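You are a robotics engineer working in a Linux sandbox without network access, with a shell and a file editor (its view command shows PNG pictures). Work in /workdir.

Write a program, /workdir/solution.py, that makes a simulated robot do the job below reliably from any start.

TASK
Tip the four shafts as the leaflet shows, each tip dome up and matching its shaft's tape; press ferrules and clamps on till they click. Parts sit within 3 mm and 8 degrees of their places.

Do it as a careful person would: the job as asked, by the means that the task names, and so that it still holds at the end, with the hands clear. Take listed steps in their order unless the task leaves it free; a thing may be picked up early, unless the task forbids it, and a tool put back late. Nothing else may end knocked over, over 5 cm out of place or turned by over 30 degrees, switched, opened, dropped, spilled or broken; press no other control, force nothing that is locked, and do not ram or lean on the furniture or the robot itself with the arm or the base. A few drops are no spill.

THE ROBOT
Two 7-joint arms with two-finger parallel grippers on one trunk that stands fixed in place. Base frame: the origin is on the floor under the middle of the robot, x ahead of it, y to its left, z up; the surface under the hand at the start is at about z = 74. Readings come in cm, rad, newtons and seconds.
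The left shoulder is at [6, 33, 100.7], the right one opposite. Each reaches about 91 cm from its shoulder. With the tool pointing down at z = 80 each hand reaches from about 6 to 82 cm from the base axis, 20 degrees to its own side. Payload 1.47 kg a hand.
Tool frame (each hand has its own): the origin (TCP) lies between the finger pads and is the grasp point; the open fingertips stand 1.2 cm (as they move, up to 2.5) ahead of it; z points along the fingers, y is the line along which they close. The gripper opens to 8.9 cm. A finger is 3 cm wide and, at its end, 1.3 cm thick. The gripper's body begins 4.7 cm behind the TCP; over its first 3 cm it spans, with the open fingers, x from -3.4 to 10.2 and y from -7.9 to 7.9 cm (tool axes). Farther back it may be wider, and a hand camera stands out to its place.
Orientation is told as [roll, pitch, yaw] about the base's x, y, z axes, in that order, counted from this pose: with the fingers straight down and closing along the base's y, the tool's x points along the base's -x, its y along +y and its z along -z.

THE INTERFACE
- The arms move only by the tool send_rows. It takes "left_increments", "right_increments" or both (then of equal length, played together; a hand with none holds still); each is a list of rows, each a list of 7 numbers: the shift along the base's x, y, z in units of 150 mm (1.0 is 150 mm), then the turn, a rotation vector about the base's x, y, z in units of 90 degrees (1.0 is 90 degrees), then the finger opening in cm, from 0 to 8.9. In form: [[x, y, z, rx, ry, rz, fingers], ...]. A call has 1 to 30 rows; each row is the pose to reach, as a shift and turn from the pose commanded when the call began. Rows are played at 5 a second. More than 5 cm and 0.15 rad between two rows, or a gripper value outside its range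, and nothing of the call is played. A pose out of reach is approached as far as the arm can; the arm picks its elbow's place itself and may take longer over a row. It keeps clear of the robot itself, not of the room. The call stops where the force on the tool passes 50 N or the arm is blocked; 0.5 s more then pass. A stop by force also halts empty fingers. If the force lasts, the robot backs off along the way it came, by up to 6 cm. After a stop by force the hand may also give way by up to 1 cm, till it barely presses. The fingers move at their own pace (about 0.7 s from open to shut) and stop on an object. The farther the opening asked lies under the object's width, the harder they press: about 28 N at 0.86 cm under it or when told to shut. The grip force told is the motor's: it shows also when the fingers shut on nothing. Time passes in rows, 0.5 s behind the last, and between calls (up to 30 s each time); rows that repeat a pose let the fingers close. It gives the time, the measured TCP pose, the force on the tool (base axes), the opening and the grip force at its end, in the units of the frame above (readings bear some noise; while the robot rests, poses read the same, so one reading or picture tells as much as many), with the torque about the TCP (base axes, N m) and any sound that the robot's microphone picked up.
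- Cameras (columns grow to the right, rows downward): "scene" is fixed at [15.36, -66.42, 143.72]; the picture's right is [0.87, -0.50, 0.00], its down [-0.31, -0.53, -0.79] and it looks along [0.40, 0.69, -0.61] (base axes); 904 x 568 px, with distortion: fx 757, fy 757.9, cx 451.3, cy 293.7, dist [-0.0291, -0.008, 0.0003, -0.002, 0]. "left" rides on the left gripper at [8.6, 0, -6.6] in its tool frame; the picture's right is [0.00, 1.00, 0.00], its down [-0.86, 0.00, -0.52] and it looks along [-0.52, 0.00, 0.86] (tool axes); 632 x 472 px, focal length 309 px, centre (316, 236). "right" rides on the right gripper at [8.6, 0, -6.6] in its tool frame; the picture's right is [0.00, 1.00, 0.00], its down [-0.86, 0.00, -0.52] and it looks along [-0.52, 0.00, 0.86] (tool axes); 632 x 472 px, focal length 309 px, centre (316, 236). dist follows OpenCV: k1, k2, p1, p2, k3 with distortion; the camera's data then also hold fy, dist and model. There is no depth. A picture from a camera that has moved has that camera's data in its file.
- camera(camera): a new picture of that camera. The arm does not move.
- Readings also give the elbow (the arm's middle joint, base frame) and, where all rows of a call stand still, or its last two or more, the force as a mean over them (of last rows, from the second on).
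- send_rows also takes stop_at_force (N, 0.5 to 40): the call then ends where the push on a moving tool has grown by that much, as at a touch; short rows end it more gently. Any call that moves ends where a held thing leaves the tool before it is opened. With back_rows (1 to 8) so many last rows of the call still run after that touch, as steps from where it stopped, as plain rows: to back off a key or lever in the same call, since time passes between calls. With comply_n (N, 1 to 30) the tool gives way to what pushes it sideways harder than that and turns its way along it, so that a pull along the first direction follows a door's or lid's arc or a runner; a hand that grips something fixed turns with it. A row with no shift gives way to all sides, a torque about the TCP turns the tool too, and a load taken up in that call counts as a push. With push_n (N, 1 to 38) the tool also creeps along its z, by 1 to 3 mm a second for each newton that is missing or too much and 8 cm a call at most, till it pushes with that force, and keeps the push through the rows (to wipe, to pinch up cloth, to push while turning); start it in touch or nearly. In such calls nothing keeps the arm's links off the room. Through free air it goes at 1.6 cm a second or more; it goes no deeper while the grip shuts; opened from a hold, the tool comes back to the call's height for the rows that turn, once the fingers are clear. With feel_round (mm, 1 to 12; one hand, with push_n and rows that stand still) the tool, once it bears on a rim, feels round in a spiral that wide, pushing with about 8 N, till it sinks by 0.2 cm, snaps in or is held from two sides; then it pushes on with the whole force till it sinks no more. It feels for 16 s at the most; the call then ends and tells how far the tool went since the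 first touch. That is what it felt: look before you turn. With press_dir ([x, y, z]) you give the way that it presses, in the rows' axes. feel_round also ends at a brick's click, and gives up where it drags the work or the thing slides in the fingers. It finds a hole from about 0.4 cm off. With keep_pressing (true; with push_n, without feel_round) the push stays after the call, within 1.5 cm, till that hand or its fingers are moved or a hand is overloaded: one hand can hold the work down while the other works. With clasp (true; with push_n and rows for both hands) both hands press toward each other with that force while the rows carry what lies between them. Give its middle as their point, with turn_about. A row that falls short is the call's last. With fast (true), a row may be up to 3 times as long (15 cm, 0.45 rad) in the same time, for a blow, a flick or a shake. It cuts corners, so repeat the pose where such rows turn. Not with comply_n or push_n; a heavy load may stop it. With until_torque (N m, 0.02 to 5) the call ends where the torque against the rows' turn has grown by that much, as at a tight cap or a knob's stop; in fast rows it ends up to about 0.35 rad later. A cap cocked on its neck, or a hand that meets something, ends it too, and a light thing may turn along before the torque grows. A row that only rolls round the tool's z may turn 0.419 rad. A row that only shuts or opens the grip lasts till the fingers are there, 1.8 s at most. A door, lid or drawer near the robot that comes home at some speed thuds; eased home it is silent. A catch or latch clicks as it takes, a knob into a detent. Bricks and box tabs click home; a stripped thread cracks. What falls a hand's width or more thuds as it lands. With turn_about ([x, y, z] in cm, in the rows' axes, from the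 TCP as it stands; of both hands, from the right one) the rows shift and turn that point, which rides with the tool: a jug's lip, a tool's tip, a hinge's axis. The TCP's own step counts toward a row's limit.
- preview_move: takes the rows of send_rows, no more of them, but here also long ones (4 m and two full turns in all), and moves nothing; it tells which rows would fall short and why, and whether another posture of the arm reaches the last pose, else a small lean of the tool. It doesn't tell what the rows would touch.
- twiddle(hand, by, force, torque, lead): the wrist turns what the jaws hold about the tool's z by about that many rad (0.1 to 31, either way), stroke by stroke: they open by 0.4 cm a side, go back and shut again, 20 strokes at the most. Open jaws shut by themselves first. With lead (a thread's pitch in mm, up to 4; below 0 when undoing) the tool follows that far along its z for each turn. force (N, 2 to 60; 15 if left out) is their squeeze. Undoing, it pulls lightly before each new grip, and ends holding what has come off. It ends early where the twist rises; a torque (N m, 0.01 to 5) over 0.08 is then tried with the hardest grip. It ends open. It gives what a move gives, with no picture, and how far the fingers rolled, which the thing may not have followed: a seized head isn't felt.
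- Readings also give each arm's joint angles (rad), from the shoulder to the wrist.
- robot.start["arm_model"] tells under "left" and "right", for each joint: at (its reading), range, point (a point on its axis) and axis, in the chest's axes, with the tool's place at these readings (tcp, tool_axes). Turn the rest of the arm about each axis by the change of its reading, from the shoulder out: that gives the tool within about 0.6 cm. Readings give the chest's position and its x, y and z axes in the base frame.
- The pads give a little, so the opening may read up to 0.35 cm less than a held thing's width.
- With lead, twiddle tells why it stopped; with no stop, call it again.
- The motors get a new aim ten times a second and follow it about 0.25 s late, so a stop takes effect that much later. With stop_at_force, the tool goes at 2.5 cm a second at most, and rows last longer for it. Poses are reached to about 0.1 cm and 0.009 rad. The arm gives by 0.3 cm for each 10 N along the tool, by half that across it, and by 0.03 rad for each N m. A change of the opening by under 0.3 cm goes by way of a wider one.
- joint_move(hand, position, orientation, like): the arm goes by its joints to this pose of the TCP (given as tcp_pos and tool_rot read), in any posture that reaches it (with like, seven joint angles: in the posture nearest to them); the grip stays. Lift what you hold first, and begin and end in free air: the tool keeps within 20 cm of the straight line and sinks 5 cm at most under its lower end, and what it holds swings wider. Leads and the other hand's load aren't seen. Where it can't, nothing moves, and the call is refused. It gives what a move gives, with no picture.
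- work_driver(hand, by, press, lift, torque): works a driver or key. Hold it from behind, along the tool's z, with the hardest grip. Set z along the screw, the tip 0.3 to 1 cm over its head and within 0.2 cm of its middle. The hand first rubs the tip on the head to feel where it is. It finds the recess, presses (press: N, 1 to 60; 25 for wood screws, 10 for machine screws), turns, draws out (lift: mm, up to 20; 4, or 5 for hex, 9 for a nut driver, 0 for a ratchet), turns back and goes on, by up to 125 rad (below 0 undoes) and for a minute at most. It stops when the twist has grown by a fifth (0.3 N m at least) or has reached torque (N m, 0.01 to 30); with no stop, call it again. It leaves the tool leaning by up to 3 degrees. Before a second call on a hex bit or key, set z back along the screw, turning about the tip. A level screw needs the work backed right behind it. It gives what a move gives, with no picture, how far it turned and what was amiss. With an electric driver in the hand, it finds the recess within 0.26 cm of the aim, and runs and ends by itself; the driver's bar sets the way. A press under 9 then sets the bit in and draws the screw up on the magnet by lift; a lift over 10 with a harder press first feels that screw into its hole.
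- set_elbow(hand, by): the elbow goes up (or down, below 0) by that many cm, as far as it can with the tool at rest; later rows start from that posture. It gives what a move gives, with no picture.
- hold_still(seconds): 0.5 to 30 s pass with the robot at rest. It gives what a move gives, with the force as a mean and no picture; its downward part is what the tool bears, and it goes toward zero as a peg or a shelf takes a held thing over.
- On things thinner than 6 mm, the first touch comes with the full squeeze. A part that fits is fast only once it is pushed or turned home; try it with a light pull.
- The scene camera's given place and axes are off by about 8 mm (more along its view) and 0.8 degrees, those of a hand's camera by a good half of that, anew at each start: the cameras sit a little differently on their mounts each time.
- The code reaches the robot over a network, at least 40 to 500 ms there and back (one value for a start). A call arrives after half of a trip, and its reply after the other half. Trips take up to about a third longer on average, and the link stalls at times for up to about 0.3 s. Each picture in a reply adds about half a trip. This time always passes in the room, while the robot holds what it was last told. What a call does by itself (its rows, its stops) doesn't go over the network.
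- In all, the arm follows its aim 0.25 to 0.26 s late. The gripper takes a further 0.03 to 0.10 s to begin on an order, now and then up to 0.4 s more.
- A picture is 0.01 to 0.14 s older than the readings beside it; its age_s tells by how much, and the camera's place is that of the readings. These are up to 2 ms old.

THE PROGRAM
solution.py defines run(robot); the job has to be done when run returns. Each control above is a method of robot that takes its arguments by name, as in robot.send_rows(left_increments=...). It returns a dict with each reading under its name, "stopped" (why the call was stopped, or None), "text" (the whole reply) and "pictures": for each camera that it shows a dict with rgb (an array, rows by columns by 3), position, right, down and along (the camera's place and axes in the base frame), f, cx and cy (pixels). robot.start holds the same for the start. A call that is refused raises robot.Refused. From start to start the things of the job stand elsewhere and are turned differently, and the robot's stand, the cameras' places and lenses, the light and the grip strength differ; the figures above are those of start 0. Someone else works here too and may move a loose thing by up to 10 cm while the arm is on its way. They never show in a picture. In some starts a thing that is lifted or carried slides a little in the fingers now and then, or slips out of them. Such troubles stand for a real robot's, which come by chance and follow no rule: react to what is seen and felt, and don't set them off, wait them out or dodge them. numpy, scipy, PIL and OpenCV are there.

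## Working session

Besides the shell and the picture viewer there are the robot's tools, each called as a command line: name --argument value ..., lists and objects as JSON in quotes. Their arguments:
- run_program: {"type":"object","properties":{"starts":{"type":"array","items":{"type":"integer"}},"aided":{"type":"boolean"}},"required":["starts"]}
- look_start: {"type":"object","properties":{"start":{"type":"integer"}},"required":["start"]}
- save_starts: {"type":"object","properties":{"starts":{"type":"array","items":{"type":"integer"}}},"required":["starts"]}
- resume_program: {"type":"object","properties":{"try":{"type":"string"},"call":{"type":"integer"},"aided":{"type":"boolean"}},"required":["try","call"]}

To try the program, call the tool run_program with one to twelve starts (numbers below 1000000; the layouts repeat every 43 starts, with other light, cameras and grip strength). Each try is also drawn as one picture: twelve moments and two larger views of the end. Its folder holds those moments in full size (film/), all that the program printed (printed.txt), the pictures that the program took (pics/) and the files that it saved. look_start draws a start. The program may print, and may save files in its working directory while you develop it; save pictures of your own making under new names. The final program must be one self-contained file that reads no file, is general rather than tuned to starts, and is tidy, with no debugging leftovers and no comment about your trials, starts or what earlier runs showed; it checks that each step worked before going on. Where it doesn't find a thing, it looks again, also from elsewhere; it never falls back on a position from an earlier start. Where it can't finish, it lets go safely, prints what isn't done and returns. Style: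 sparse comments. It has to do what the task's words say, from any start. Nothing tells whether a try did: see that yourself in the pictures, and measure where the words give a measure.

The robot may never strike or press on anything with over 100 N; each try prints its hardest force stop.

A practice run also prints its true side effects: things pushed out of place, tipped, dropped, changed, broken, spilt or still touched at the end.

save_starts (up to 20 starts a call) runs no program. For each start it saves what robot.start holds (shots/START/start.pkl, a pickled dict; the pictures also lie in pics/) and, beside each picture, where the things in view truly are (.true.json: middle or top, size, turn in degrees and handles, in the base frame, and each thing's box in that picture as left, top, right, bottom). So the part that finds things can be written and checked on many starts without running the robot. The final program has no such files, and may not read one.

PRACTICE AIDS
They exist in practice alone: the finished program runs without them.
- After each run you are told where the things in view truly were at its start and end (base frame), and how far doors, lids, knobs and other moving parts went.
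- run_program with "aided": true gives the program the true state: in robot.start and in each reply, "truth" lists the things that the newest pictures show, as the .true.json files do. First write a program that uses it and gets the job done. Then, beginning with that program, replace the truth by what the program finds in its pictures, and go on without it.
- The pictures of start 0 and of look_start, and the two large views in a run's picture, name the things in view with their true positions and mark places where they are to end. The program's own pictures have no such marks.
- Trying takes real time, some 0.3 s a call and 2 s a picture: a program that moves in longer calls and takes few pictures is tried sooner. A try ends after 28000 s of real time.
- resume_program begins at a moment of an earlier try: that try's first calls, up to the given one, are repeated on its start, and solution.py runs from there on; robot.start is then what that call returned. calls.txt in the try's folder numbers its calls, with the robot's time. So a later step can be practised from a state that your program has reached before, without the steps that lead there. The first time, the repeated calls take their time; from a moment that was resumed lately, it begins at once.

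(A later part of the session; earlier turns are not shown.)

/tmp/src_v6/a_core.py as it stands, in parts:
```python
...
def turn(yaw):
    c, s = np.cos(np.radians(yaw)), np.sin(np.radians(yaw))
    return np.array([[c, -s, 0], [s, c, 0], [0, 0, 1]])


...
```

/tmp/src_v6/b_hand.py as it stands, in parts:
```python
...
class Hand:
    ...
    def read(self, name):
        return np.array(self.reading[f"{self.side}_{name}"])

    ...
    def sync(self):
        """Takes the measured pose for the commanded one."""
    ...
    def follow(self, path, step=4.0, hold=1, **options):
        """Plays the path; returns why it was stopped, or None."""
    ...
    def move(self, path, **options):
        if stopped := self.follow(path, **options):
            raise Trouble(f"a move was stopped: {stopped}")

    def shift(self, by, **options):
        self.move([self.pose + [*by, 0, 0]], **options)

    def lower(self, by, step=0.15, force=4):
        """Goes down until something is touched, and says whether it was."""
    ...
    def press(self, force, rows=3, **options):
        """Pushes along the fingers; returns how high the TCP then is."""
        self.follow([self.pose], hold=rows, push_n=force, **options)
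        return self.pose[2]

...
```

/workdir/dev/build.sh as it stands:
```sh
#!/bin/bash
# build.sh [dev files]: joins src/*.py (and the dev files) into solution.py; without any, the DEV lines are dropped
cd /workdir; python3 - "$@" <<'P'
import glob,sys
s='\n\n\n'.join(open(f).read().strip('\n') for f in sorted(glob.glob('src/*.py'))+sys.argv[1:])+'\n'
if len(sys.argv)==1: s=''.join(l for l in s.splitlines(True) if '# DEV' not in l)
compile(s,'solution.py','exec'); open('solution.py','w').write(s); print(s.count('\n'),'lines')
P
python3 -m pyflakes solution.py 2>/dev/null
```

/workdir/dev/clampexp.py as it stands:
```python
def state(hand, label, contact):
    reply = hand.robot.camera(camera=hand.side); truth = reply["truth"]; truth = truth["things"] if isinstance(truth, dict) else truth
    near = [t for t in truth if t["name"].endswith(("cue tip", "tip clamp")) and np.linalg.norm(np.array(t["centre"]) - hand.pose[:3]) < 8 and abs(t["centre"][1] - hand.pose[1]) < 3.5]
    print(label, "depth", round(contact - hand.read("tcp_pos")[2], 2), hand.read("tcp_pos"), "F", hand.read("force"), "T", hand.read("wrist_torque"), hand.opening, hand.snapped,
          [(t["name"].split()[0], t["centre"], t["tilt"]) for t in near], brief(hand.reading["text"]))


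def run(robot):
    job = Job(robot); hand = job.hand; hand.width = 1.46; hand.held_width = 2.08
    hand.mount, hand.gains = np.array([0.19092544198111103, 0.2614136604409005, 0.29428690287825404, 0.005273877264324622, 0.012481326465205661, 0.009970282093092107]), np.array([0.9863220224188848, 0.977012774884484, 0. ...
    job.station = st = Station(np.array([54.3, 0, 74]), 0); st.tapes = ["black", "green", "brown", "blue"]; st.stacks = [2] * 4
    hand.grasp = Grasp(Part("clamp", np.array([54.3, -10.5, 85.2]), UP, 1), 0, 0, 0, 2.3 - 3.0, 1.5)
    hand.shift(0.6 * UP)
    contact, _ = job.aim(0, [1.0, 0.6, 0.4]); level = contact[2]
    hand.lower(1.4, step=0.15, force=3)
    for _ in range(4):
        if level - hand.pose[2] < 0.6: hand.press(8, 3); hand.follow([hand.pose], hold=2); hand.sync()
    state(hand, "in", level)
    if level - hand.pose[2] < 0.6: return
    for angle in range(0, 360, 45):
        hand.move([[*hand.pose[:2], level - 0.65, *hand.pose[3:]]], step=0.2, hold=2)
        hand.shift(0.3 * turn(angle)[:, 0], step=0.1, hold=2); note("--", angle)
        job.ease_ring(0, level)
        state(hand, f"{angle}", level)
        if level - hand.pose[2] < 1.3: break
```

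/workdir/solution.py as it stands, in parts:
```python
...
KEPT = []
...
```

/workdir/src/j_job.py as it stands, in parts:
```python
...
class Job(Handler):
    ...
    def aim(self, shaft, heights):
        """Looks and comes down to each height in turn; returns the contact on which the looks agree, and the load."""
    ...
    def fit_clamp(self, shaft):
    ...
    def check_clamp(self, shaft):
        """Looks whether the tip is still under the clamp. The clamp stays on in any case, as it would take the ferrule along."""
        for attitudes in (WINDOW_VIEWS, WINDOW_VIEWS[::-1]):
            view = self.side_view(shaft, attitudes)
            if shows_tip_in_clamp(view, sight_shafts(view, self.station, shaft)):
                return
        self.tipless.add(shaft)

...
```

```bash
cd /workdir; grep "CLAMP\|^--\|^aim\|load" $(ls -d runs/* | tail -1)/log.txt
```

```text
  load clamp [-0.14  0.03  0.01 -0.03] 0.48
aim [-0.1   0.   -0.97] [ 54.32 -10.48  88.88] <orange [54.4, -10.5, 85.9] 0> [ 54.33 -10.63  85.69]
  load clamp [-0.14  0.03  0.01 -0.01] 0.49
aim [-0.   -0.05 -1.05] [ 54.22 -10.48  88.91] <orange [54.3, -10.5, 86.0] 0> [ 54.28 -10.53  85.86]
  load clamp [-0.14  0.03  0.01 -0.06] 0.49
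aim [-0.01 -0.05 -0.65] [ 54.22 -10.5   88.48] <orange [54.3, -10.5, 85.6] 0> [ 54.22 -10.43  85.36]
-- 0
CLAMP wiggled 0.76 [ 0.5 -0.3 -0.2]
  load clamp [-0.02 -0.02 -0.06  1.53] 0.47
aim [-0.09  0.03  0.65] [ 54.49 -10.57  87.3 ] <orange [54.5, -10.5, 84.2] 3> [ 54.51 -10.49  84.09]
CLAMP wiggled 1.6 [-1.4 -0.2  0.3]
-- 45
CLAMP wiggled 1.03 [-1.  -0.8 -0.6]
  load clamp [ 0.04 -0.04 -0.04  5.04] 0.43
aim [-0.06 -0.14  0.93] [ 54.67 -10.36  87.03] <orange [54.6, -10.4, 84.0] 6> [ 54.48 -10.32  83.76]
CLAMP wiggled 1.6 [ 0.3  0.5 -0.9]
-- 90
CLAMP wiggled 0.89 [-0.2 -0.8 -0.1]
  load clamp [ 0.05 -0.03 -0.05  4.86] 0.44
aim [ 0.02 -0.4   0.72] [ 54.56 -10.24  87.17] <orange [54.5, -10.1, 84.2] 6> [ 54.43 -10.06  83.92]
CLAMP wiggled 1.6 [-0.3 -0.2 -0.2]
-- 135
CLAMP wiggled 0.56 [ 0.  -1.3  1.1]
```

```bash
cd /workdir; python3 - <<'P'
s=open('dev/clampexp.py').read(); i=s.index('    contact, _ = job.aim(0')
open('dev/clampexp.py','w').write(s[:i]+'''    lower, ease = hand.lower, job.ease_ring
    def short(by, step=0.15, force=4):
        if (by, force) != (2.0, 3): return lower(by, step, force)
        level = hand.pose[2] - 0.4
        lower(1.1, step, force)
        for _ in range(4):
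            if level - hand.pose[2] < 0.6: hand.press(8, 2); hand.follow([hand.pose], hold=2); hand.sync()
        if level - hand.pose[2] > 0.6:
            hand.move([[*hand.pose[:2], level - 0.65, *hand.pose[3:]]], step=0.2, hold=2)
            hand.shift(0.3 * turn(200)[:, 0], step=0.1, hold=2); state(hand, "spoilt", level)
    hand.lower = short
    try: job.fit_clamp(0); print("fitted")
    except Trouble as t: print("trouble", t)
    state(hand, "end", 87.9); job.check_clamp(0); print(job.tipless)
''')
P
dev/build.sh dev/dev.py dev/clampexp.py
```

```text
2043 lines
```

resume_program --try "030_start37" --call 718 --aided true

```text
start 37: the program ran to its end; ended at 1351 s after 59 calls; force stops 0; side effects: none; picture: runs/036_start37/film.png
truly, at the start (base frame, cm): blue cue tip middle [33.3, 3.5, 74.4], turned -84.0 degrees; brown cue tip middle [49.6, -9.3, 74.4], turned -50.0 degrees; green cue tip middle [49.6, -0.5, 74.7], turned 95.0 degrees; black cue tip middle [43.6, 8.0, 75.4], turned 44.0 degrees; white ferrule middle [34.0, 15.2, 74.9], turned 163.0 degrees; orange tip clamp middle [49.6, 8.0, 76.3], turned -135.0 degrees; white ferrule middle [42.7, 12.7, 74.9], turned -79.0 degrees; orange tip clamp middle [40.3, -14.7, 76.3], turned -113.0 degrees; white ferrule middle [47.6, 15.3, 74.9], turned -150.0 degrees; orange tip clamp middle [31.2, -13.4, 76.3], turned 74.0 degrees; white ferrule middle [42.2, -4.6, 75.9], turned 100.0 degrees; orange tip clamp middle [44.3, 1.0, 77.3], turned 3.0 degrees; red arrow inlay middle [42.3, -23.5, 75.3], turned -86.0 degrees; black bar inlay middle [37.8, -20.9, 75.3], turned -6.0 degrees; purple diamond inlay middle [37.8, -26.1, 75.3], turned 96.0 degrees; red arrow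 inlay middle [42.3, -28.7, 75.3], turned -101.0 degrees
truly, at the end (base frame, cm): brown cue tip middle [54.3, 3.5, 82.1], turned 124.0 degrees; green cue tip middle [54.3, -3.5, 82.1], turned 166.0 degrees; black cue tip middle [54.3, -10.5, 82.1], turned -124.0 degrees; orange tip clamp middle [49.6, 8.0, 76.3], turned -135.0 degrees; white ferrule middle [54.3, -3.5, 80.8], turned 11.0 degrees; orange tip clamp middle [54.3, -10.5, 81.3], turned -2.0 degrees; white ferrule middle [54.3, 3.5, 80.8], turned -48.0 degrees; orange tip clamp middle [31.2, -13.4, 76.3], turned 74.0 degrees; white ferrule middle [54.3, -10.5, 80.8], turned 169.0 degrees; orange tip clamp middle [41.9, 1.0, 77.3], turned 4.0 degrees; red arrow inlay middle [42.3, -23.5, 75.3], turned -86.0 degrees; tip parts board middle [38.8, 0.0, 74.8], turned -90.0 degrees; black bar inlay middle [37.8, -20.9, 75.3], turned -6.0 degrees; red arrow inlay middle [42.3, -28.7, 75.3], turned -101.0 degrees; purple diamond inlay middle [37.8, -26.1, 75.3], turned 96.0 degrees; tipping leaflet middle [78.3, -5.5, 87.3], turned -87.0 degrees
spoilt depth 0.87 [ 54.05 -10.74  87.19] F [-0.5  0.3  0.4] T [-0.01 -0.01  0.01] 2.08 False [('black', [54.0, -10.7, 82.1], 0), ('orange', [54.0, -10.7, 84.1], 0)] []
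fitted
end depth 1.19 [ 54.02 -10.55  86.71] F [ 0.6 -0.5  0.6] T [ 0.01 -0.03  0.02] 3.25 True [('black', [54.3, -10.5, 82.1], 0), ('orange', [54.3, -10.5, 81.3], 0)] []
set()
```

```bash
cd /workdir; grep "CLAMP\|^--\|^aim\|load\|rows\|window" $(ls -d runs/* | tail -1)/log.txt
```

```text
  load clamp [-0.14  0.02  0.01 -0.04] 0.48
aim [-0.1   0.12 -2.31] [ 54.3  -10.57  90.45] <orange [54.4, -10.6, 87.3] 0> [ 54.35 -10.69  87.14]
  load clamp [-0.14  0.03  0.01 -0.02] 0.48
aim [ 0.03 -0.1  -1.08] [ 54.2  -10.45  89.14] <orange [54.3, -10.4, 86.0] 0> [ 54.32 -10.44  85.81]
  load clamp [-0.14  0.02  0.01 -0.13] 0.48
aim [ 0.03 -0.06 -0.66] [ 54.21 -10.5   88.7 ] <orange [54.3, -10.5, 85.5] 0> [ 54.41 -10.37  85.38]
  rows {'stop_at_force': 3} 1262.2 [ 54.3  -10.52  87.63] [-0.2  1.   0.7] [' row 8 : asked']
  rows {'push_n': 8} 1263.6 [ 54.15 -10.46  87.24] [ 0.3 -0.1  0.1] []
CLAMP first 0.65
  rows {'push_n': 8} 1270.3 [ 54.02 -10.51  86.36] [2.4 1.5 0.9] []
CLAMP pressed 1.72 [2.4 1.8 0.9]
  rows {'stop_at_force': 5} 1274.5 [ 54.09 -10.51  84.34] [ 2.9  1.9 -0.7] ['heard: snap', ' row 10 : asked']
  rows {'push_n': 12} 1276.1 [ 54.09 -10.5   84.34] [-0.3 -2.3 11.7] []
CLAMP end 3.72 True
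  window 0.11 0.34
```

```bash
cd /workdir; dev/build.sh; python3 - <<'P'
import ast,re,collections
s=open('solution.py').read(); t=ast.parse(s)
words=collections.Counter(re.findall(r'[A-Za-z_]\w*',s))
print('once:',[n.name for n in ast.walk(t) if isinstance(n,(ast.FunctionDef,ast.ClassDef)) and words[n.name]<2],[w for w in words if w.isupper() and len(w)>2 and words[w]<2])
for f in ast.walk(t):
    if isinstance(f,ast.FunctionDef):
        st={n.id for n in ast.walk(f) if isinstance(n,ast.Name) and isinstance(n.ctx,ast.Store)}; ld={n.id for n in ast.walk(f) if isinstance(n,ast.Name) and isinstance(n.ctx,ast.Load)}
        if st-ld-{'_'}: print(f.name,st-ld)
print(re.findall(r'.*(?:note\(|DEV|truth|open\(|KEPT).*',s))
exec(compile(s,'s','exec'))
P
rm -rf /tmp/src_v7; cp -r src /tmp/src_v7; cp solution.py /tmp/sol_v7.py
```

```text
1947 lines
once: ['run'] ['INTER_LINEAR', 'BORDER_REPLICATE']
[]
```

run_program --starts '[123,124,129,133,135,138,141,145,150,154]'

```text
start 123: the program did not end by itself; ended at 52 s after 42 calls; force stops 0; side effects: none; picture: runs/037_start123/film.png
truly, at the start (base frame, cm): blue cue tip middle [33.3, 3.5, 74.4], turned -84.0 degrees; brown cue tip middle [49.6, -9.3, 74.4], turned -50.0 degrees; green cue tip middle [49.6, -0.5, 74.7], turned 95.0 degrees; black cue tip middle [43.6, 8.0, 75.4], turned 44.0 degrees; white ferrule middle [34.0, 15.2, 74.9], turned 163.0 degrees; orange tip clamp middle [49.6, 8.0, 76.3], turned -135.0 degrees; white ferrule middle [42.7, 12.7, 74.9], turned -79.0 degrees; orange tip clamp middle [40.3, -14.7, 76.3], turned -113.0 degrees; white ferrule middle [47.6, 15.3, 74.9], turned -150.0 degrees; orange tip clamp middle [31.2, -13.4, 76.3], turned 74.0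 degrees; white ferrule middle [42.2, -4.6, 75.9], turned 100.0 degrees; orange tip clamp middle [44.3, 1.0, 77.3], turned 3.0 degrees; brass thumb nut middle [42.3, 19.3, 74.7], turned -90.0 degrees; brass thumb nut middle [38.3, 24.5, 74.7], turned -90.0 degrees; brass thumb nut middle [46.3, 24.5, 74.7], turned -90.0 degrees; black rubber wheel middle [50.3, 19.3, 74.5], turned -90.0 degrees
truly, at the end (base frame, cm): blue cue tip middle [33.3, 3.5, 74.4], turned -84.0 degrees; brown cue tip middle [49.6, -9.3, 74.4], turned -50.0 degrees; green cue tip middle [49.6, -0.5, 74.7], turned 95.0 degrees; black cue tip middle [43.6, 8.0, 75.4], turned 44.0 degrees; white ferrule middle [34.0, 15.2, 74.9], turned 163.0 degrees; orange tip clamp middle [49.6, 8.0, 76.3], turned -135.0 degrees; white ferrule middle [42.7, 12.7, 74.9], turned -79.0 degrees; orange tip clamp middle [40.3, -14.7, 76.3], turned -113.0 degrees; white ferrule middle [47.6, 15.3, 74.9], turned -150.0 degrees; orange tip clamp middle [31.2, -13.4, 76.3], turned 74.0 degrees; white ferrule middle [42.2, -4.6, 75.9], turned 100.0 degrees; orange tip clamp middle [44.3, 1.0, 77.3], turned 3.0 degrees; tip parts board middle [41.2, 0.0, 74.8], turned -90.0 degrees; brass thumb nut middle [42.3, 19.3, 74.7], turned -90.0 degrees; brass thumb nut middle [38.3, 24.5, 74.7], turned -90.0 degrees; black rubber wheel middle [50.3, 19.3, 74.5], turned -90.0 degrees

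start 124: the simulator could not run this start; take another

start 129: the program ran to its end; ended at 1889 s after 798 calls; force stops 0; side effects: none; picture: runs/037_start129/film.png
truly, at the start (base frame, cm): blue cue tip middle [36.7, 16.2, 74.4], turned -145.0 degrees; brown cue tip middle [49.3, -1.9, 74.4], turned 165.0 degrees; green cue tip middle [50.3, 9.9, 74.4], turned 29.0 degrees; black cue tip middle [42.4, 3.8, 75.4], turned -177.0 degrees; white ferrule middle [49.4, -13.7, 74.9], turned 42.0 degrees; orange tip clamp middle [43.9, 14.3, 76.3], turned 125.0 degrees; white ferrule middle [33.3, -16.2, 74.9], turned -29.0 degrees; orange tip clamp middle [32.8, 14.7, 76.3], turned -79.0 degrees; white ferrule middle [31.2, 6.2, 74.9], turned -58.0 degrees; orange tip clamp middle [31.4, -5.7, 76.3], turned 61.0 degrees; white ferrule middle [46.0, -14.5, 74.9], turned -37.0 degrees; orange tip clamp middle [41.4, 14.0, 75.1], turned -1.0 degrees; red arrow inlay middle [42.3, -23.5, 75.3], turned -86.0 degrees; black bar inlay middle [37.8, -20.9, 75.3], turned -6.0 degrees; purple diamond inlay middle [37.8, -26.1, 75.3], turned 96.0 degrees; red arrow inlay middle [42.3, -28.7, 75.3], turned -101.0 degrees
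truly, at the end (base frame, cm): blue cue tip middle [54.3, 10.5, 82.1], turned -11.0 degrees; brown cue tip middle [54.3, 3.5, 82.1], turned 167.0 degrees; green cue tip middle [54.3, -3.6, 82.1], turned -150.0 degrees; white ferrule middle [54.3, -10.5, 80.8], turned -108.0 degrees; orange tip clamp middle [54.3, -3.5, 81.3], turned -36.0 degrees; white ferrule middle [54.3, 10.5, 80.8], turned 61.0 degrees; orange tip clamp middle [54.3, 3.5, 81.3], turned 101.0 degrees; white ferrule middle [54.3, 3.5, 80.8], turned 122.0 degrees; orange tip clamp middle [54.3, -10.5, 81.3], turned -119.0 degrees; white ferrule middle [54.3, -3.5, 80.8], turned 39.0 degrees; orange tip clamp middle [54.3, 10.5, 81.3], turned 157.0 degrees; purple diamond inlay middle [37.8, -46.9, 75.3], turned 100.0 degrees; black bar inlay middle [37.8, -52.1, 75.3], turned -1.0 degrees; black dot inlay middle [37.8, -41.7, 75.3], turned 87.0 degrees; red dot inlay middle [42.3, -49.5, 75.3], turned 82.0 degrees; teal bar inlay middle [42.3, -44.3, 75.3], turned 3.0 degrees
All four shafts are tipped and clamped.

start 133: the simulator could not run this start; take another

start 135: the simulator could not run this start; take another

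start 138: the simulator could not run this start; take another

start 141: the program did not end by itself; ended at 50 s after 42 calls; force stops 0; side effects: none; picture: runs/037_start141/film.png
truly, at the start (base frame, cm): blue cue tip middle [34.3, -4.4, 75.4], turned 136.0 degrees; brown cue tip middle [26.3, -16.0, 74.4], turned 115.0 degrees; green cue tip middle [33.7, 4.3, 74.4], turned 114.0 degrees; black cue tip middle [28.0, -1.7, 74.4], turned 81.0 degrees; white ferrule middle [56.6, -15.6, 74.9], turned -56.0 degrees; orange tip clamp middle [26.5, -8.9, 76.3], turned 33.0 degrees; white ferrule middle [41.2, -10.6, 75.9], turned 6.0 degrees; orange tip clamp middle [28.6, 4.5, 76.3], turned 135.0 degrees; white ferrule middle [38.4, -3.6, 75.9], turned -56.0 degrees; orange tip clamp middle [40.5, -24.7, 76.3], turned -70.0 degrees; white ferrule middle [55.4, -7.9, 74.9], turned -178.0 degrees; orange tip clamp middle [29.0, -24.7, 76.3], turned 140.0 degrees; black rubber wheel middle [45.3, 9.3, 74.5], turned -90.0 degrees; black rubber wheel middle [53.3, 9.3, 74.5], turned -90.0 degrees; brass thumb nut middle [37.3, 9.3, 74.7], turned -90.0 degrees; brass thumb nut middle [41.3, 14.5, 74.7], turned -90.0 degrees
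truly, at the end (base frame, cm): blue cue tip middle [34.3, -4.4, 75.4], turned 136.0 degrees; brown cue tip middle [26.3, -16.0, 74.4], turned 115.0 degrees; green cue tip middle [33.7, 4.3, 74.4], turned 114.0 degrees; black cue tip middle [28.0, -1.7, 74.4], turned 81.0 degrees; white ferrule middle [56.6, -15.6, 74.9], turned -56.0 degrees; orange tip clamp middle [26.5, -8.9, 76.3], turned 33.0 degrees; white ferrule middle [41.2, -10.6, 75.9], turned 6.0 degrees; orange tip clamp middle [28.6, 4.5, 76.3], turned 135.0 degrees; white ferrule middle [38.4, -3.6, 75.9], turned -56.0 degrees; orange tip clamp middle [40.5, -24.7, 76.3], turned -70.0 degrees; white ferrule middle [55.4, -7.9, 74.9], turned -178.0 degrees; orange tip clamp middle [29.0, -24.7, 76.3], turned 140.0 degrees; tip parts board middle [36.2, -10.0, 74.8], turned -90.0 degrees; brass thumb nut middle [37.3, 9.3, 74.7], turned -90.0 degrees; brass thumb nut middle [33.3, 14.5, 74.7], turned -90.0 degrees; black rubber wheel middle [45.3, 9.3, 74.5], turned -90.0 degrees

start 145: the program ran to its end; ended at 1464 s after 631 calls; force stops 0; side effects: none; picture: runs/037_start145/film.png
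truly, at the start (base frame, cm): blue cue tip middle [26.0, 7.7, 74.4], turned -49.0 degrees; brown cue tip middle [28.4, -9.3, 74.4], turned -64.0 degrees; green cue tip middle [44.8, -13.9, 74.4], turned -93.0 degrees; black cue tip middle [35.8, 8.3, 74.4], turned 162.0 degrees; white ferrule middle [26.0, 3.4, 74.9], turned 72.0 degrees; orange tip clamp middle [40.0, -19.7, 76.3], turned 150.0 degrees; white ferrule middle [38.4, -5.0, 75.9], turned -166.0 degrees; orange tip clamp middle [33.5, -13.2, 77.3], turned 4.0 degrees; white ferrule middle [31.7, -18.9, 74.9], turned -27.0 degrees; orange tip clamp middle [29.5, 4.3, 77.3], turned 176.0 degrees; white ferrule middle [43.2, 9.8, 74.9], turned 141.0 degrees; orange tip clamp middle [56.3, 6.1, 76.3], turned 172.0 degrees; tip parts board middle [36.2, -5.0, 74.8], turned -90.0 degrees; red arrow inlay middle [37.3, -28.5, 75.3], turned -86.0 degrees; black bar inlay middle [32.8, -25.9, 75.3], turned -6.0 degrees; brass thumb nut middle [33.3, 19.5, 74.7], turned -90.0 degrees
truly, at the end (base frame, cm): blue cue tip middle [49.3, 5.5, 82.1], turned 15.0 degrees; brown cue tip middle [49.3, -1.5, 82.1], turned 123.0 degrees; green cue tip middle [49.3, -8.5, 82.1], turned 84.0 degrees; black cue tip middle [49.3, -15.5, 82.1], turned -103.0 degrees; white ferrule middle [49.3, -1.5, 80.8], turned -99.0 degrees; orange tip clamp middle [49.3, -15.5, 81.3], turned -101.0 degrees; white ferrule middle [49.3, -15.5, 80.8], turned -76.0 degrees; orange tip clamp middle [49.3, -1.5, 81.3], turned -156.0 degrees; white ferrule middle [49.3, 5.5, 80.8], turned 43.0 degrees; orange tip clamp middle [49.3, 5.5, 81.3], turned -4.0 degrees; white ferrule middle [49.3, -8.5, 80.8], turned -39.0 degrees; orange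 tip clamp middle [49.3, -8.5, 81.3], turned -98.0 degrees; black dot inlay middle [32.8, -46.7, 75.3], turned 87.0 degrees; purple diamond inlay middle [32.8, -51.9, 75.3], turned 100.0 degrees; teal lozenge inlay middle [32.8, -41.5, 75.3], turned -82.0 degrees; teal bar inlay middle [37.3, -49.3, 75.3], turned 3.0 degrees
All four shafts are tipped and clamped.

start 150: the simulator could not run this start; take another

start 154: the simulator could not run this start; take another
```

```bash
cd /workdir; ps aux --sort=-%cpu | head -15; free -m; df -h /workdir /tmp; ls runs | tail -20
```

```text
USER       PID %CPU %MEM    VSZ   RSS TTY      STAT START   TIME COMMAND
root         1  0.6  0.3  67884 13684 ?        S<Ll Dec21   4:09 /process_api --firecracker-init --addr 0.0.0.0:2024 --max-ws-buffer-size 32768 --block-local-connections --log-vsock-port 5002 --control-vsock-port 5001 --listen-vsock-port 2024 --tcp-readiness-only --auth-required
root     25725  0.3  0.0      0     0 ?        I    02:48   0:08 [kdamond.0]
root     17866  0.0  0.0      0     0 ?        I    02:47   0:01 [kworker/0:1-virtio_vsock]
root        48  0.0  0.0      0     0 ?        S    Dec21   0:22 [kswapd0]
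root     26285  0.0  0.0      0     0 ?        I    03:12   0:00 [kworker/1:1-virtio_vsock]
root        15  0.0  0.0      0     0 ?        I    Dec21   0:08 [rcu_preempt]
root        38  0.0  0.0      0     0 ?        S    Dec21   0:07 [kcompactd0]
root        41  0.0  0.0      0     0 ?        SN   Dec21   0:05 [khugepaged]
root      3672  0.0  0.0      0     0 ?        I    00:33   0:00 [kworker/u8:1-events_unbound]
root        47  0.0  0.0      0     0 ?        I<   Dec21   0:02 [kworker/1:1H-kblockd]
root      2084  0.0  0.0      0     0 ?        I    Dec21   0:01 [kworker/u8:0-ext4-rsv-conversion]
root      2448  0.0  0.0      0     0 ?        I    Dec21   0:00 [kworker/u8:2-ext4-rsv-conversion]
root        24  0.0  0.0      0     0 ?        S    Dec21   0:00 [ksoftirqd/1]
               total        used        free      shared  buff/cache   available
Mem:            3987         330        3700          13         161        3657
Swap:              0           0           0
Filesystem      Size  Used Avail Use% Mounted on
/dev/vda        252G  4.8G   77G   6% /
/dev/vda        252G  4.8G   77G   6% /
030_start39
030_start40
030_start41
030_start42
031_start37
032_start37
033_start37
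034_start37
035_start37
036_start37
037_start123
037_start124
037_start129
037_start133
037_start135
037_start138
037_start141
037_start145
037_start150
037_start154
```

```bash
cd /workdir; for d in runs/037_start123 runs/037_start141; do echo == $d; ls $d; cat $d/printed.txt | tail -20; tail -8 $d/calls.txt; done
```

```text
== runs/037_start123
calls.txt
film
film.png
pics
printed.txt
solution.py
35 46.4 s send_rows
36 46.5 s camera
37 46.7 s preview_move
38 48.8 s send_rows
39 48.9 s camera
40 49.1 s preview_move
41 51.3 s send_rows
42 51.4 s camera
== runs/037_start141
calls.txt
film
film.png
pics
printed.txt
solution.py
35 44.7 s send_rows
36 44.8 s camera
37 44.9 s preview_move
38 46.9 s send_rows
39 47.0 s camera
40 47.1 s preview_move
41 49.5 s send_rows
42 49.6 s camera
```

```bash
cd /workdir; dmesg 2>/dev/null | tail -40; for d in runs/037_*; do echo == $d; ls -la --time-style=full-iso $d | head -12; done
```

```text
== runs/037_start123
total 1372
drwxr-xr-x  4 agent agent    4096 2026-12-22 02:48:49.629058047 +0000 .
drwxr-xr-x 98 agent agent    4096 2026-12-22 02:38:50.785037409 +0000 ..
-rw-r--r--  1 agent agent     807 1970-01-01 00:00:00.000000000 +0000 calls.txt
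drwxr-xr-x  2 agent agent    4096 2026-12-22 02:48:49.021058026 +0000 film
-rw-r--r--  1 agent agent 1285999 1970-01-01 00:00:00.000000000 +0000 film.png
drwxr-xr-x  2 agent agent    4096 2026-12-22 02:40:15.577240989 +0000 pics
-rw-r--r--  1 agent agent       0 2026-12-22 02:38:50.501037399 +0000 printed.txt
-rw-r--r--  1 agent agent   97847 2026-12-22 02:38:49.102396012 +0000 solution.py
== runs/037_start124
total 112
drwxr-xr-x  4 agent agent  4096 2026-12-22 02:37:51.665035371 +0000 .
drwxr-xr-x 98 agent agent  4096 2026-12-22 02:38:50.785037409 +0000 ..
drwxr-xr-x  2 agent agent  4096 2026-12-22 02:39:30.169038766 +0000 .link
drwxr-xr-x  2 agent agent  4096 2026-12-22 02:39:30.164147644 +0000 pics
-rw-r--r--  1 agent agent     0 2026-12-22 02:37:51.441035363 +0000 printed.txt
-rw-r--r--  1 agent agent 97847 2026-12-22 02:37:50.091327965 +0000 solution.py
== runs/037_start129
total 1524
drwxr-xr-x  4 agent agent    4096 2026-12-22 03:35:18.821154175 +0000 .
drwxr-xr-x 98 agent agent    4096 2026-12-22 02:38:50.785037409 +0000 ..
-rw-r--r--  1 agent agent   17697 1970-01-01 00:00:00.000000000 +0000 calls.txt
drwxr-xr-x  2 agent agent    4096 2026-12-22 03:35:18.493154164 +0000 film
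-rw-r--r--  1 agent agent 1409735 1970-01-01 00:00:00.000000000 +0000 film.png
drwxr-xr-x  2 agent agent   12288 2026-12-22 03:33:36.713150656 +0000 pics
-rw-r--r--  1 agent agent      40 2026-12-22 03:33:45.773150968 +0000 printed.txt
-rw-r--r--  1 agent agent   97847 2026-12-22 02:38:22.243598332 +0000 solution.py
== runs/037_start133
total 112
drwxr-xr-x  4 agent agent  4096 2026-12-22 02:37:51.189035355 +0000 .
drwxr-xr-x 98 agent agent  4096 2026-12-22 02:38:50.785037409 +0000 ..
drwxr-xr-x  2 agent agent  4096 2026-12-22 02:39:21.785038477 +0000 .link
drwxr-xr-x  2 agent agent  4096 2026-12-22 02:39:21.775379916 +0000 pics
-rw-r--r--  1 agent agent     0 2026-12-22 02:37:50.889035344 +0000 printed.txt
-rw-r--r--  1 agent agent 97847 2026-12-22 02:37:49.514123959 +0000 solution.py
== runs/037_start135
total 112
drwxr-xr-x  4 agent agent  4096 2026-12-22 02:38:21.853036411 +0000 .
drwxr-xr-x 98 agent agent  4096 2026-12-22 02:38:50.785037409 +0000 ..
drwxr-xr-x  2 agent agent  4096 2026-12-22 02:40:23.961040620 +0000 .link
drwxr-xr-x  2 agent agent  4096 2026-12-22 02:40:23.943757871 +0000 pics
-rw-r--r--  1 agent agent     0 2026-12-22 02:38:21.569036402 +0000 printed.txt
-rw-r--r--  1 agent agent 97847 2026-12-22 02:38:20.199933456 +0000 solution.py
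== runs/037_start138
total 112
drwxr-xr-x  4 agent agent  4096 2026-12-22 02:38:20.149036353 +0000 .
drwxr-xr-x 98 agent agent  4096 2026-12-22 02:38:50.785037409 +0000 ..
drwxr-xr-x  2 agent agent  4096 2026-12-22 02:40:04.693039956 +0000 .link
drwxr-xr-x  2 agent agent  4096 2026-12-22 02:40:04.674197195 +0000 pics
-rw-r--r--  1 agent agent     0 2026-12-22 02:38:19.885036344 +0000 printed.txt
-rw-r--r--  1 agent agent 97847 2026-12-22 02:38:18.506428718 +0000 solution.py
== runs/037_start141
total 1496
drwxr-xr-x  4 agent agent    4096 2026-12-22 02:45:54.517052012 +0000 .
drwxr-xr-x 98 agent agent    4096 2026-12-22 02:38:50.785037409 +0000 ..
-rw-r--r--  1 agent agent     807 1970-01-01 00:00:00.000000000 +0000 calls.txt
drwxr-xr-x  2 agent agent    4096 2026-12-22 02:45:54.001051994 +0000 film
-rw-r--r--  1 agent agent 1411994 1970-01-01 00:00:00.000000000 +0000 film.png
drwxr-xr-x  2 agent agent    4096 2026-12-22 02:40:12.602145583 +0000 pics
-rw-r--r--  1 agent agent       0 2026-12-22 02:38:52.200511738 +0000 printed.txt
-rw-r--r--  1 agent agent   97847 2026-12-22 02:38:50.807502000 +0000 solution.py
== runs/037_start145
total 1800
drwxr-xr-x  4 agent agent    4096 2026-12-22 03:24:48.681132458 +0000 .
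drwxr-xr-x 98 agent agent    4096 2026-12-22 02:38:50.785037409 +0000 ..
-rw-r--r--  1 agent agent   13822 1970-01-01 00:00:00.000000000 +0000 calls.txt
drwxr-xr-x  2 agent agent    4096 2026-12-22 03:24:48.521132452 +0000 film
-rw-r--r--  1 agent agent 1697527 1970-01-01 00:00:00.000000000 +0000 film.png
drwxr-xr-x  2 agent agent   12288 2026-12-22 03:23:45.273130272 +0000 pics
-rw-r--r--  1 agent agent      40 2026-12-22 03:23:53.413130553 +0000 printed.txt
-rw-r--r--  1 agent agent   97847 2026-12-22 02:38:19.805456412 +0000 solution.py
== runs/037_start150
total 112
drwxr-xr-x  4 agent agent  4096 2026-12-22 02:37:51.085035351 +0000 .
drwxr-xr-x 98 agent agent  4096 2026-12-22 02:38:50.785037409 +0000 ..
drwxr-xr-x  2 agent agent  4096 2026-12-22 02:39:35.085038935 +0000 .link
drwxr-xr-x  2 agent agent  4096 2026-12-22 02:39:35.064104551 +0000 pics
-rw-r--r--  1 agent agent     0 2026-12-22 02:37:50.782141456 +0000 printed.txt
-rw-r--r--  1 agent agent 97847 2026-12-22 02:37:49.367773552 +0000 solution.py
== runs/037_start154
total 112
drwxr-xr-x  4 agent agent  4096 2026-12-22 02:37:51.361035361 +0000 .
drwxr-xr-x 98 agent agent  4096 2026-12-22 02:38:50.785037409 +0000 ..
drwxr-xr-x  2 agent agent  4096 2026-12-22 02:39:23.373038532 +0000 .link
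drwxr-xr-x  2 agent agent  4096 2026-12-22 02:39:23.360996802 +0000 pics
-rw-r--r--  1 agent agent     0 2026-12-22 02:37:51.111654794 +0000 printed.txt
-rw-r--r--  1 agent agent 97847 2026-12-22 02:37:49.760034611 +0000 solution.py
```

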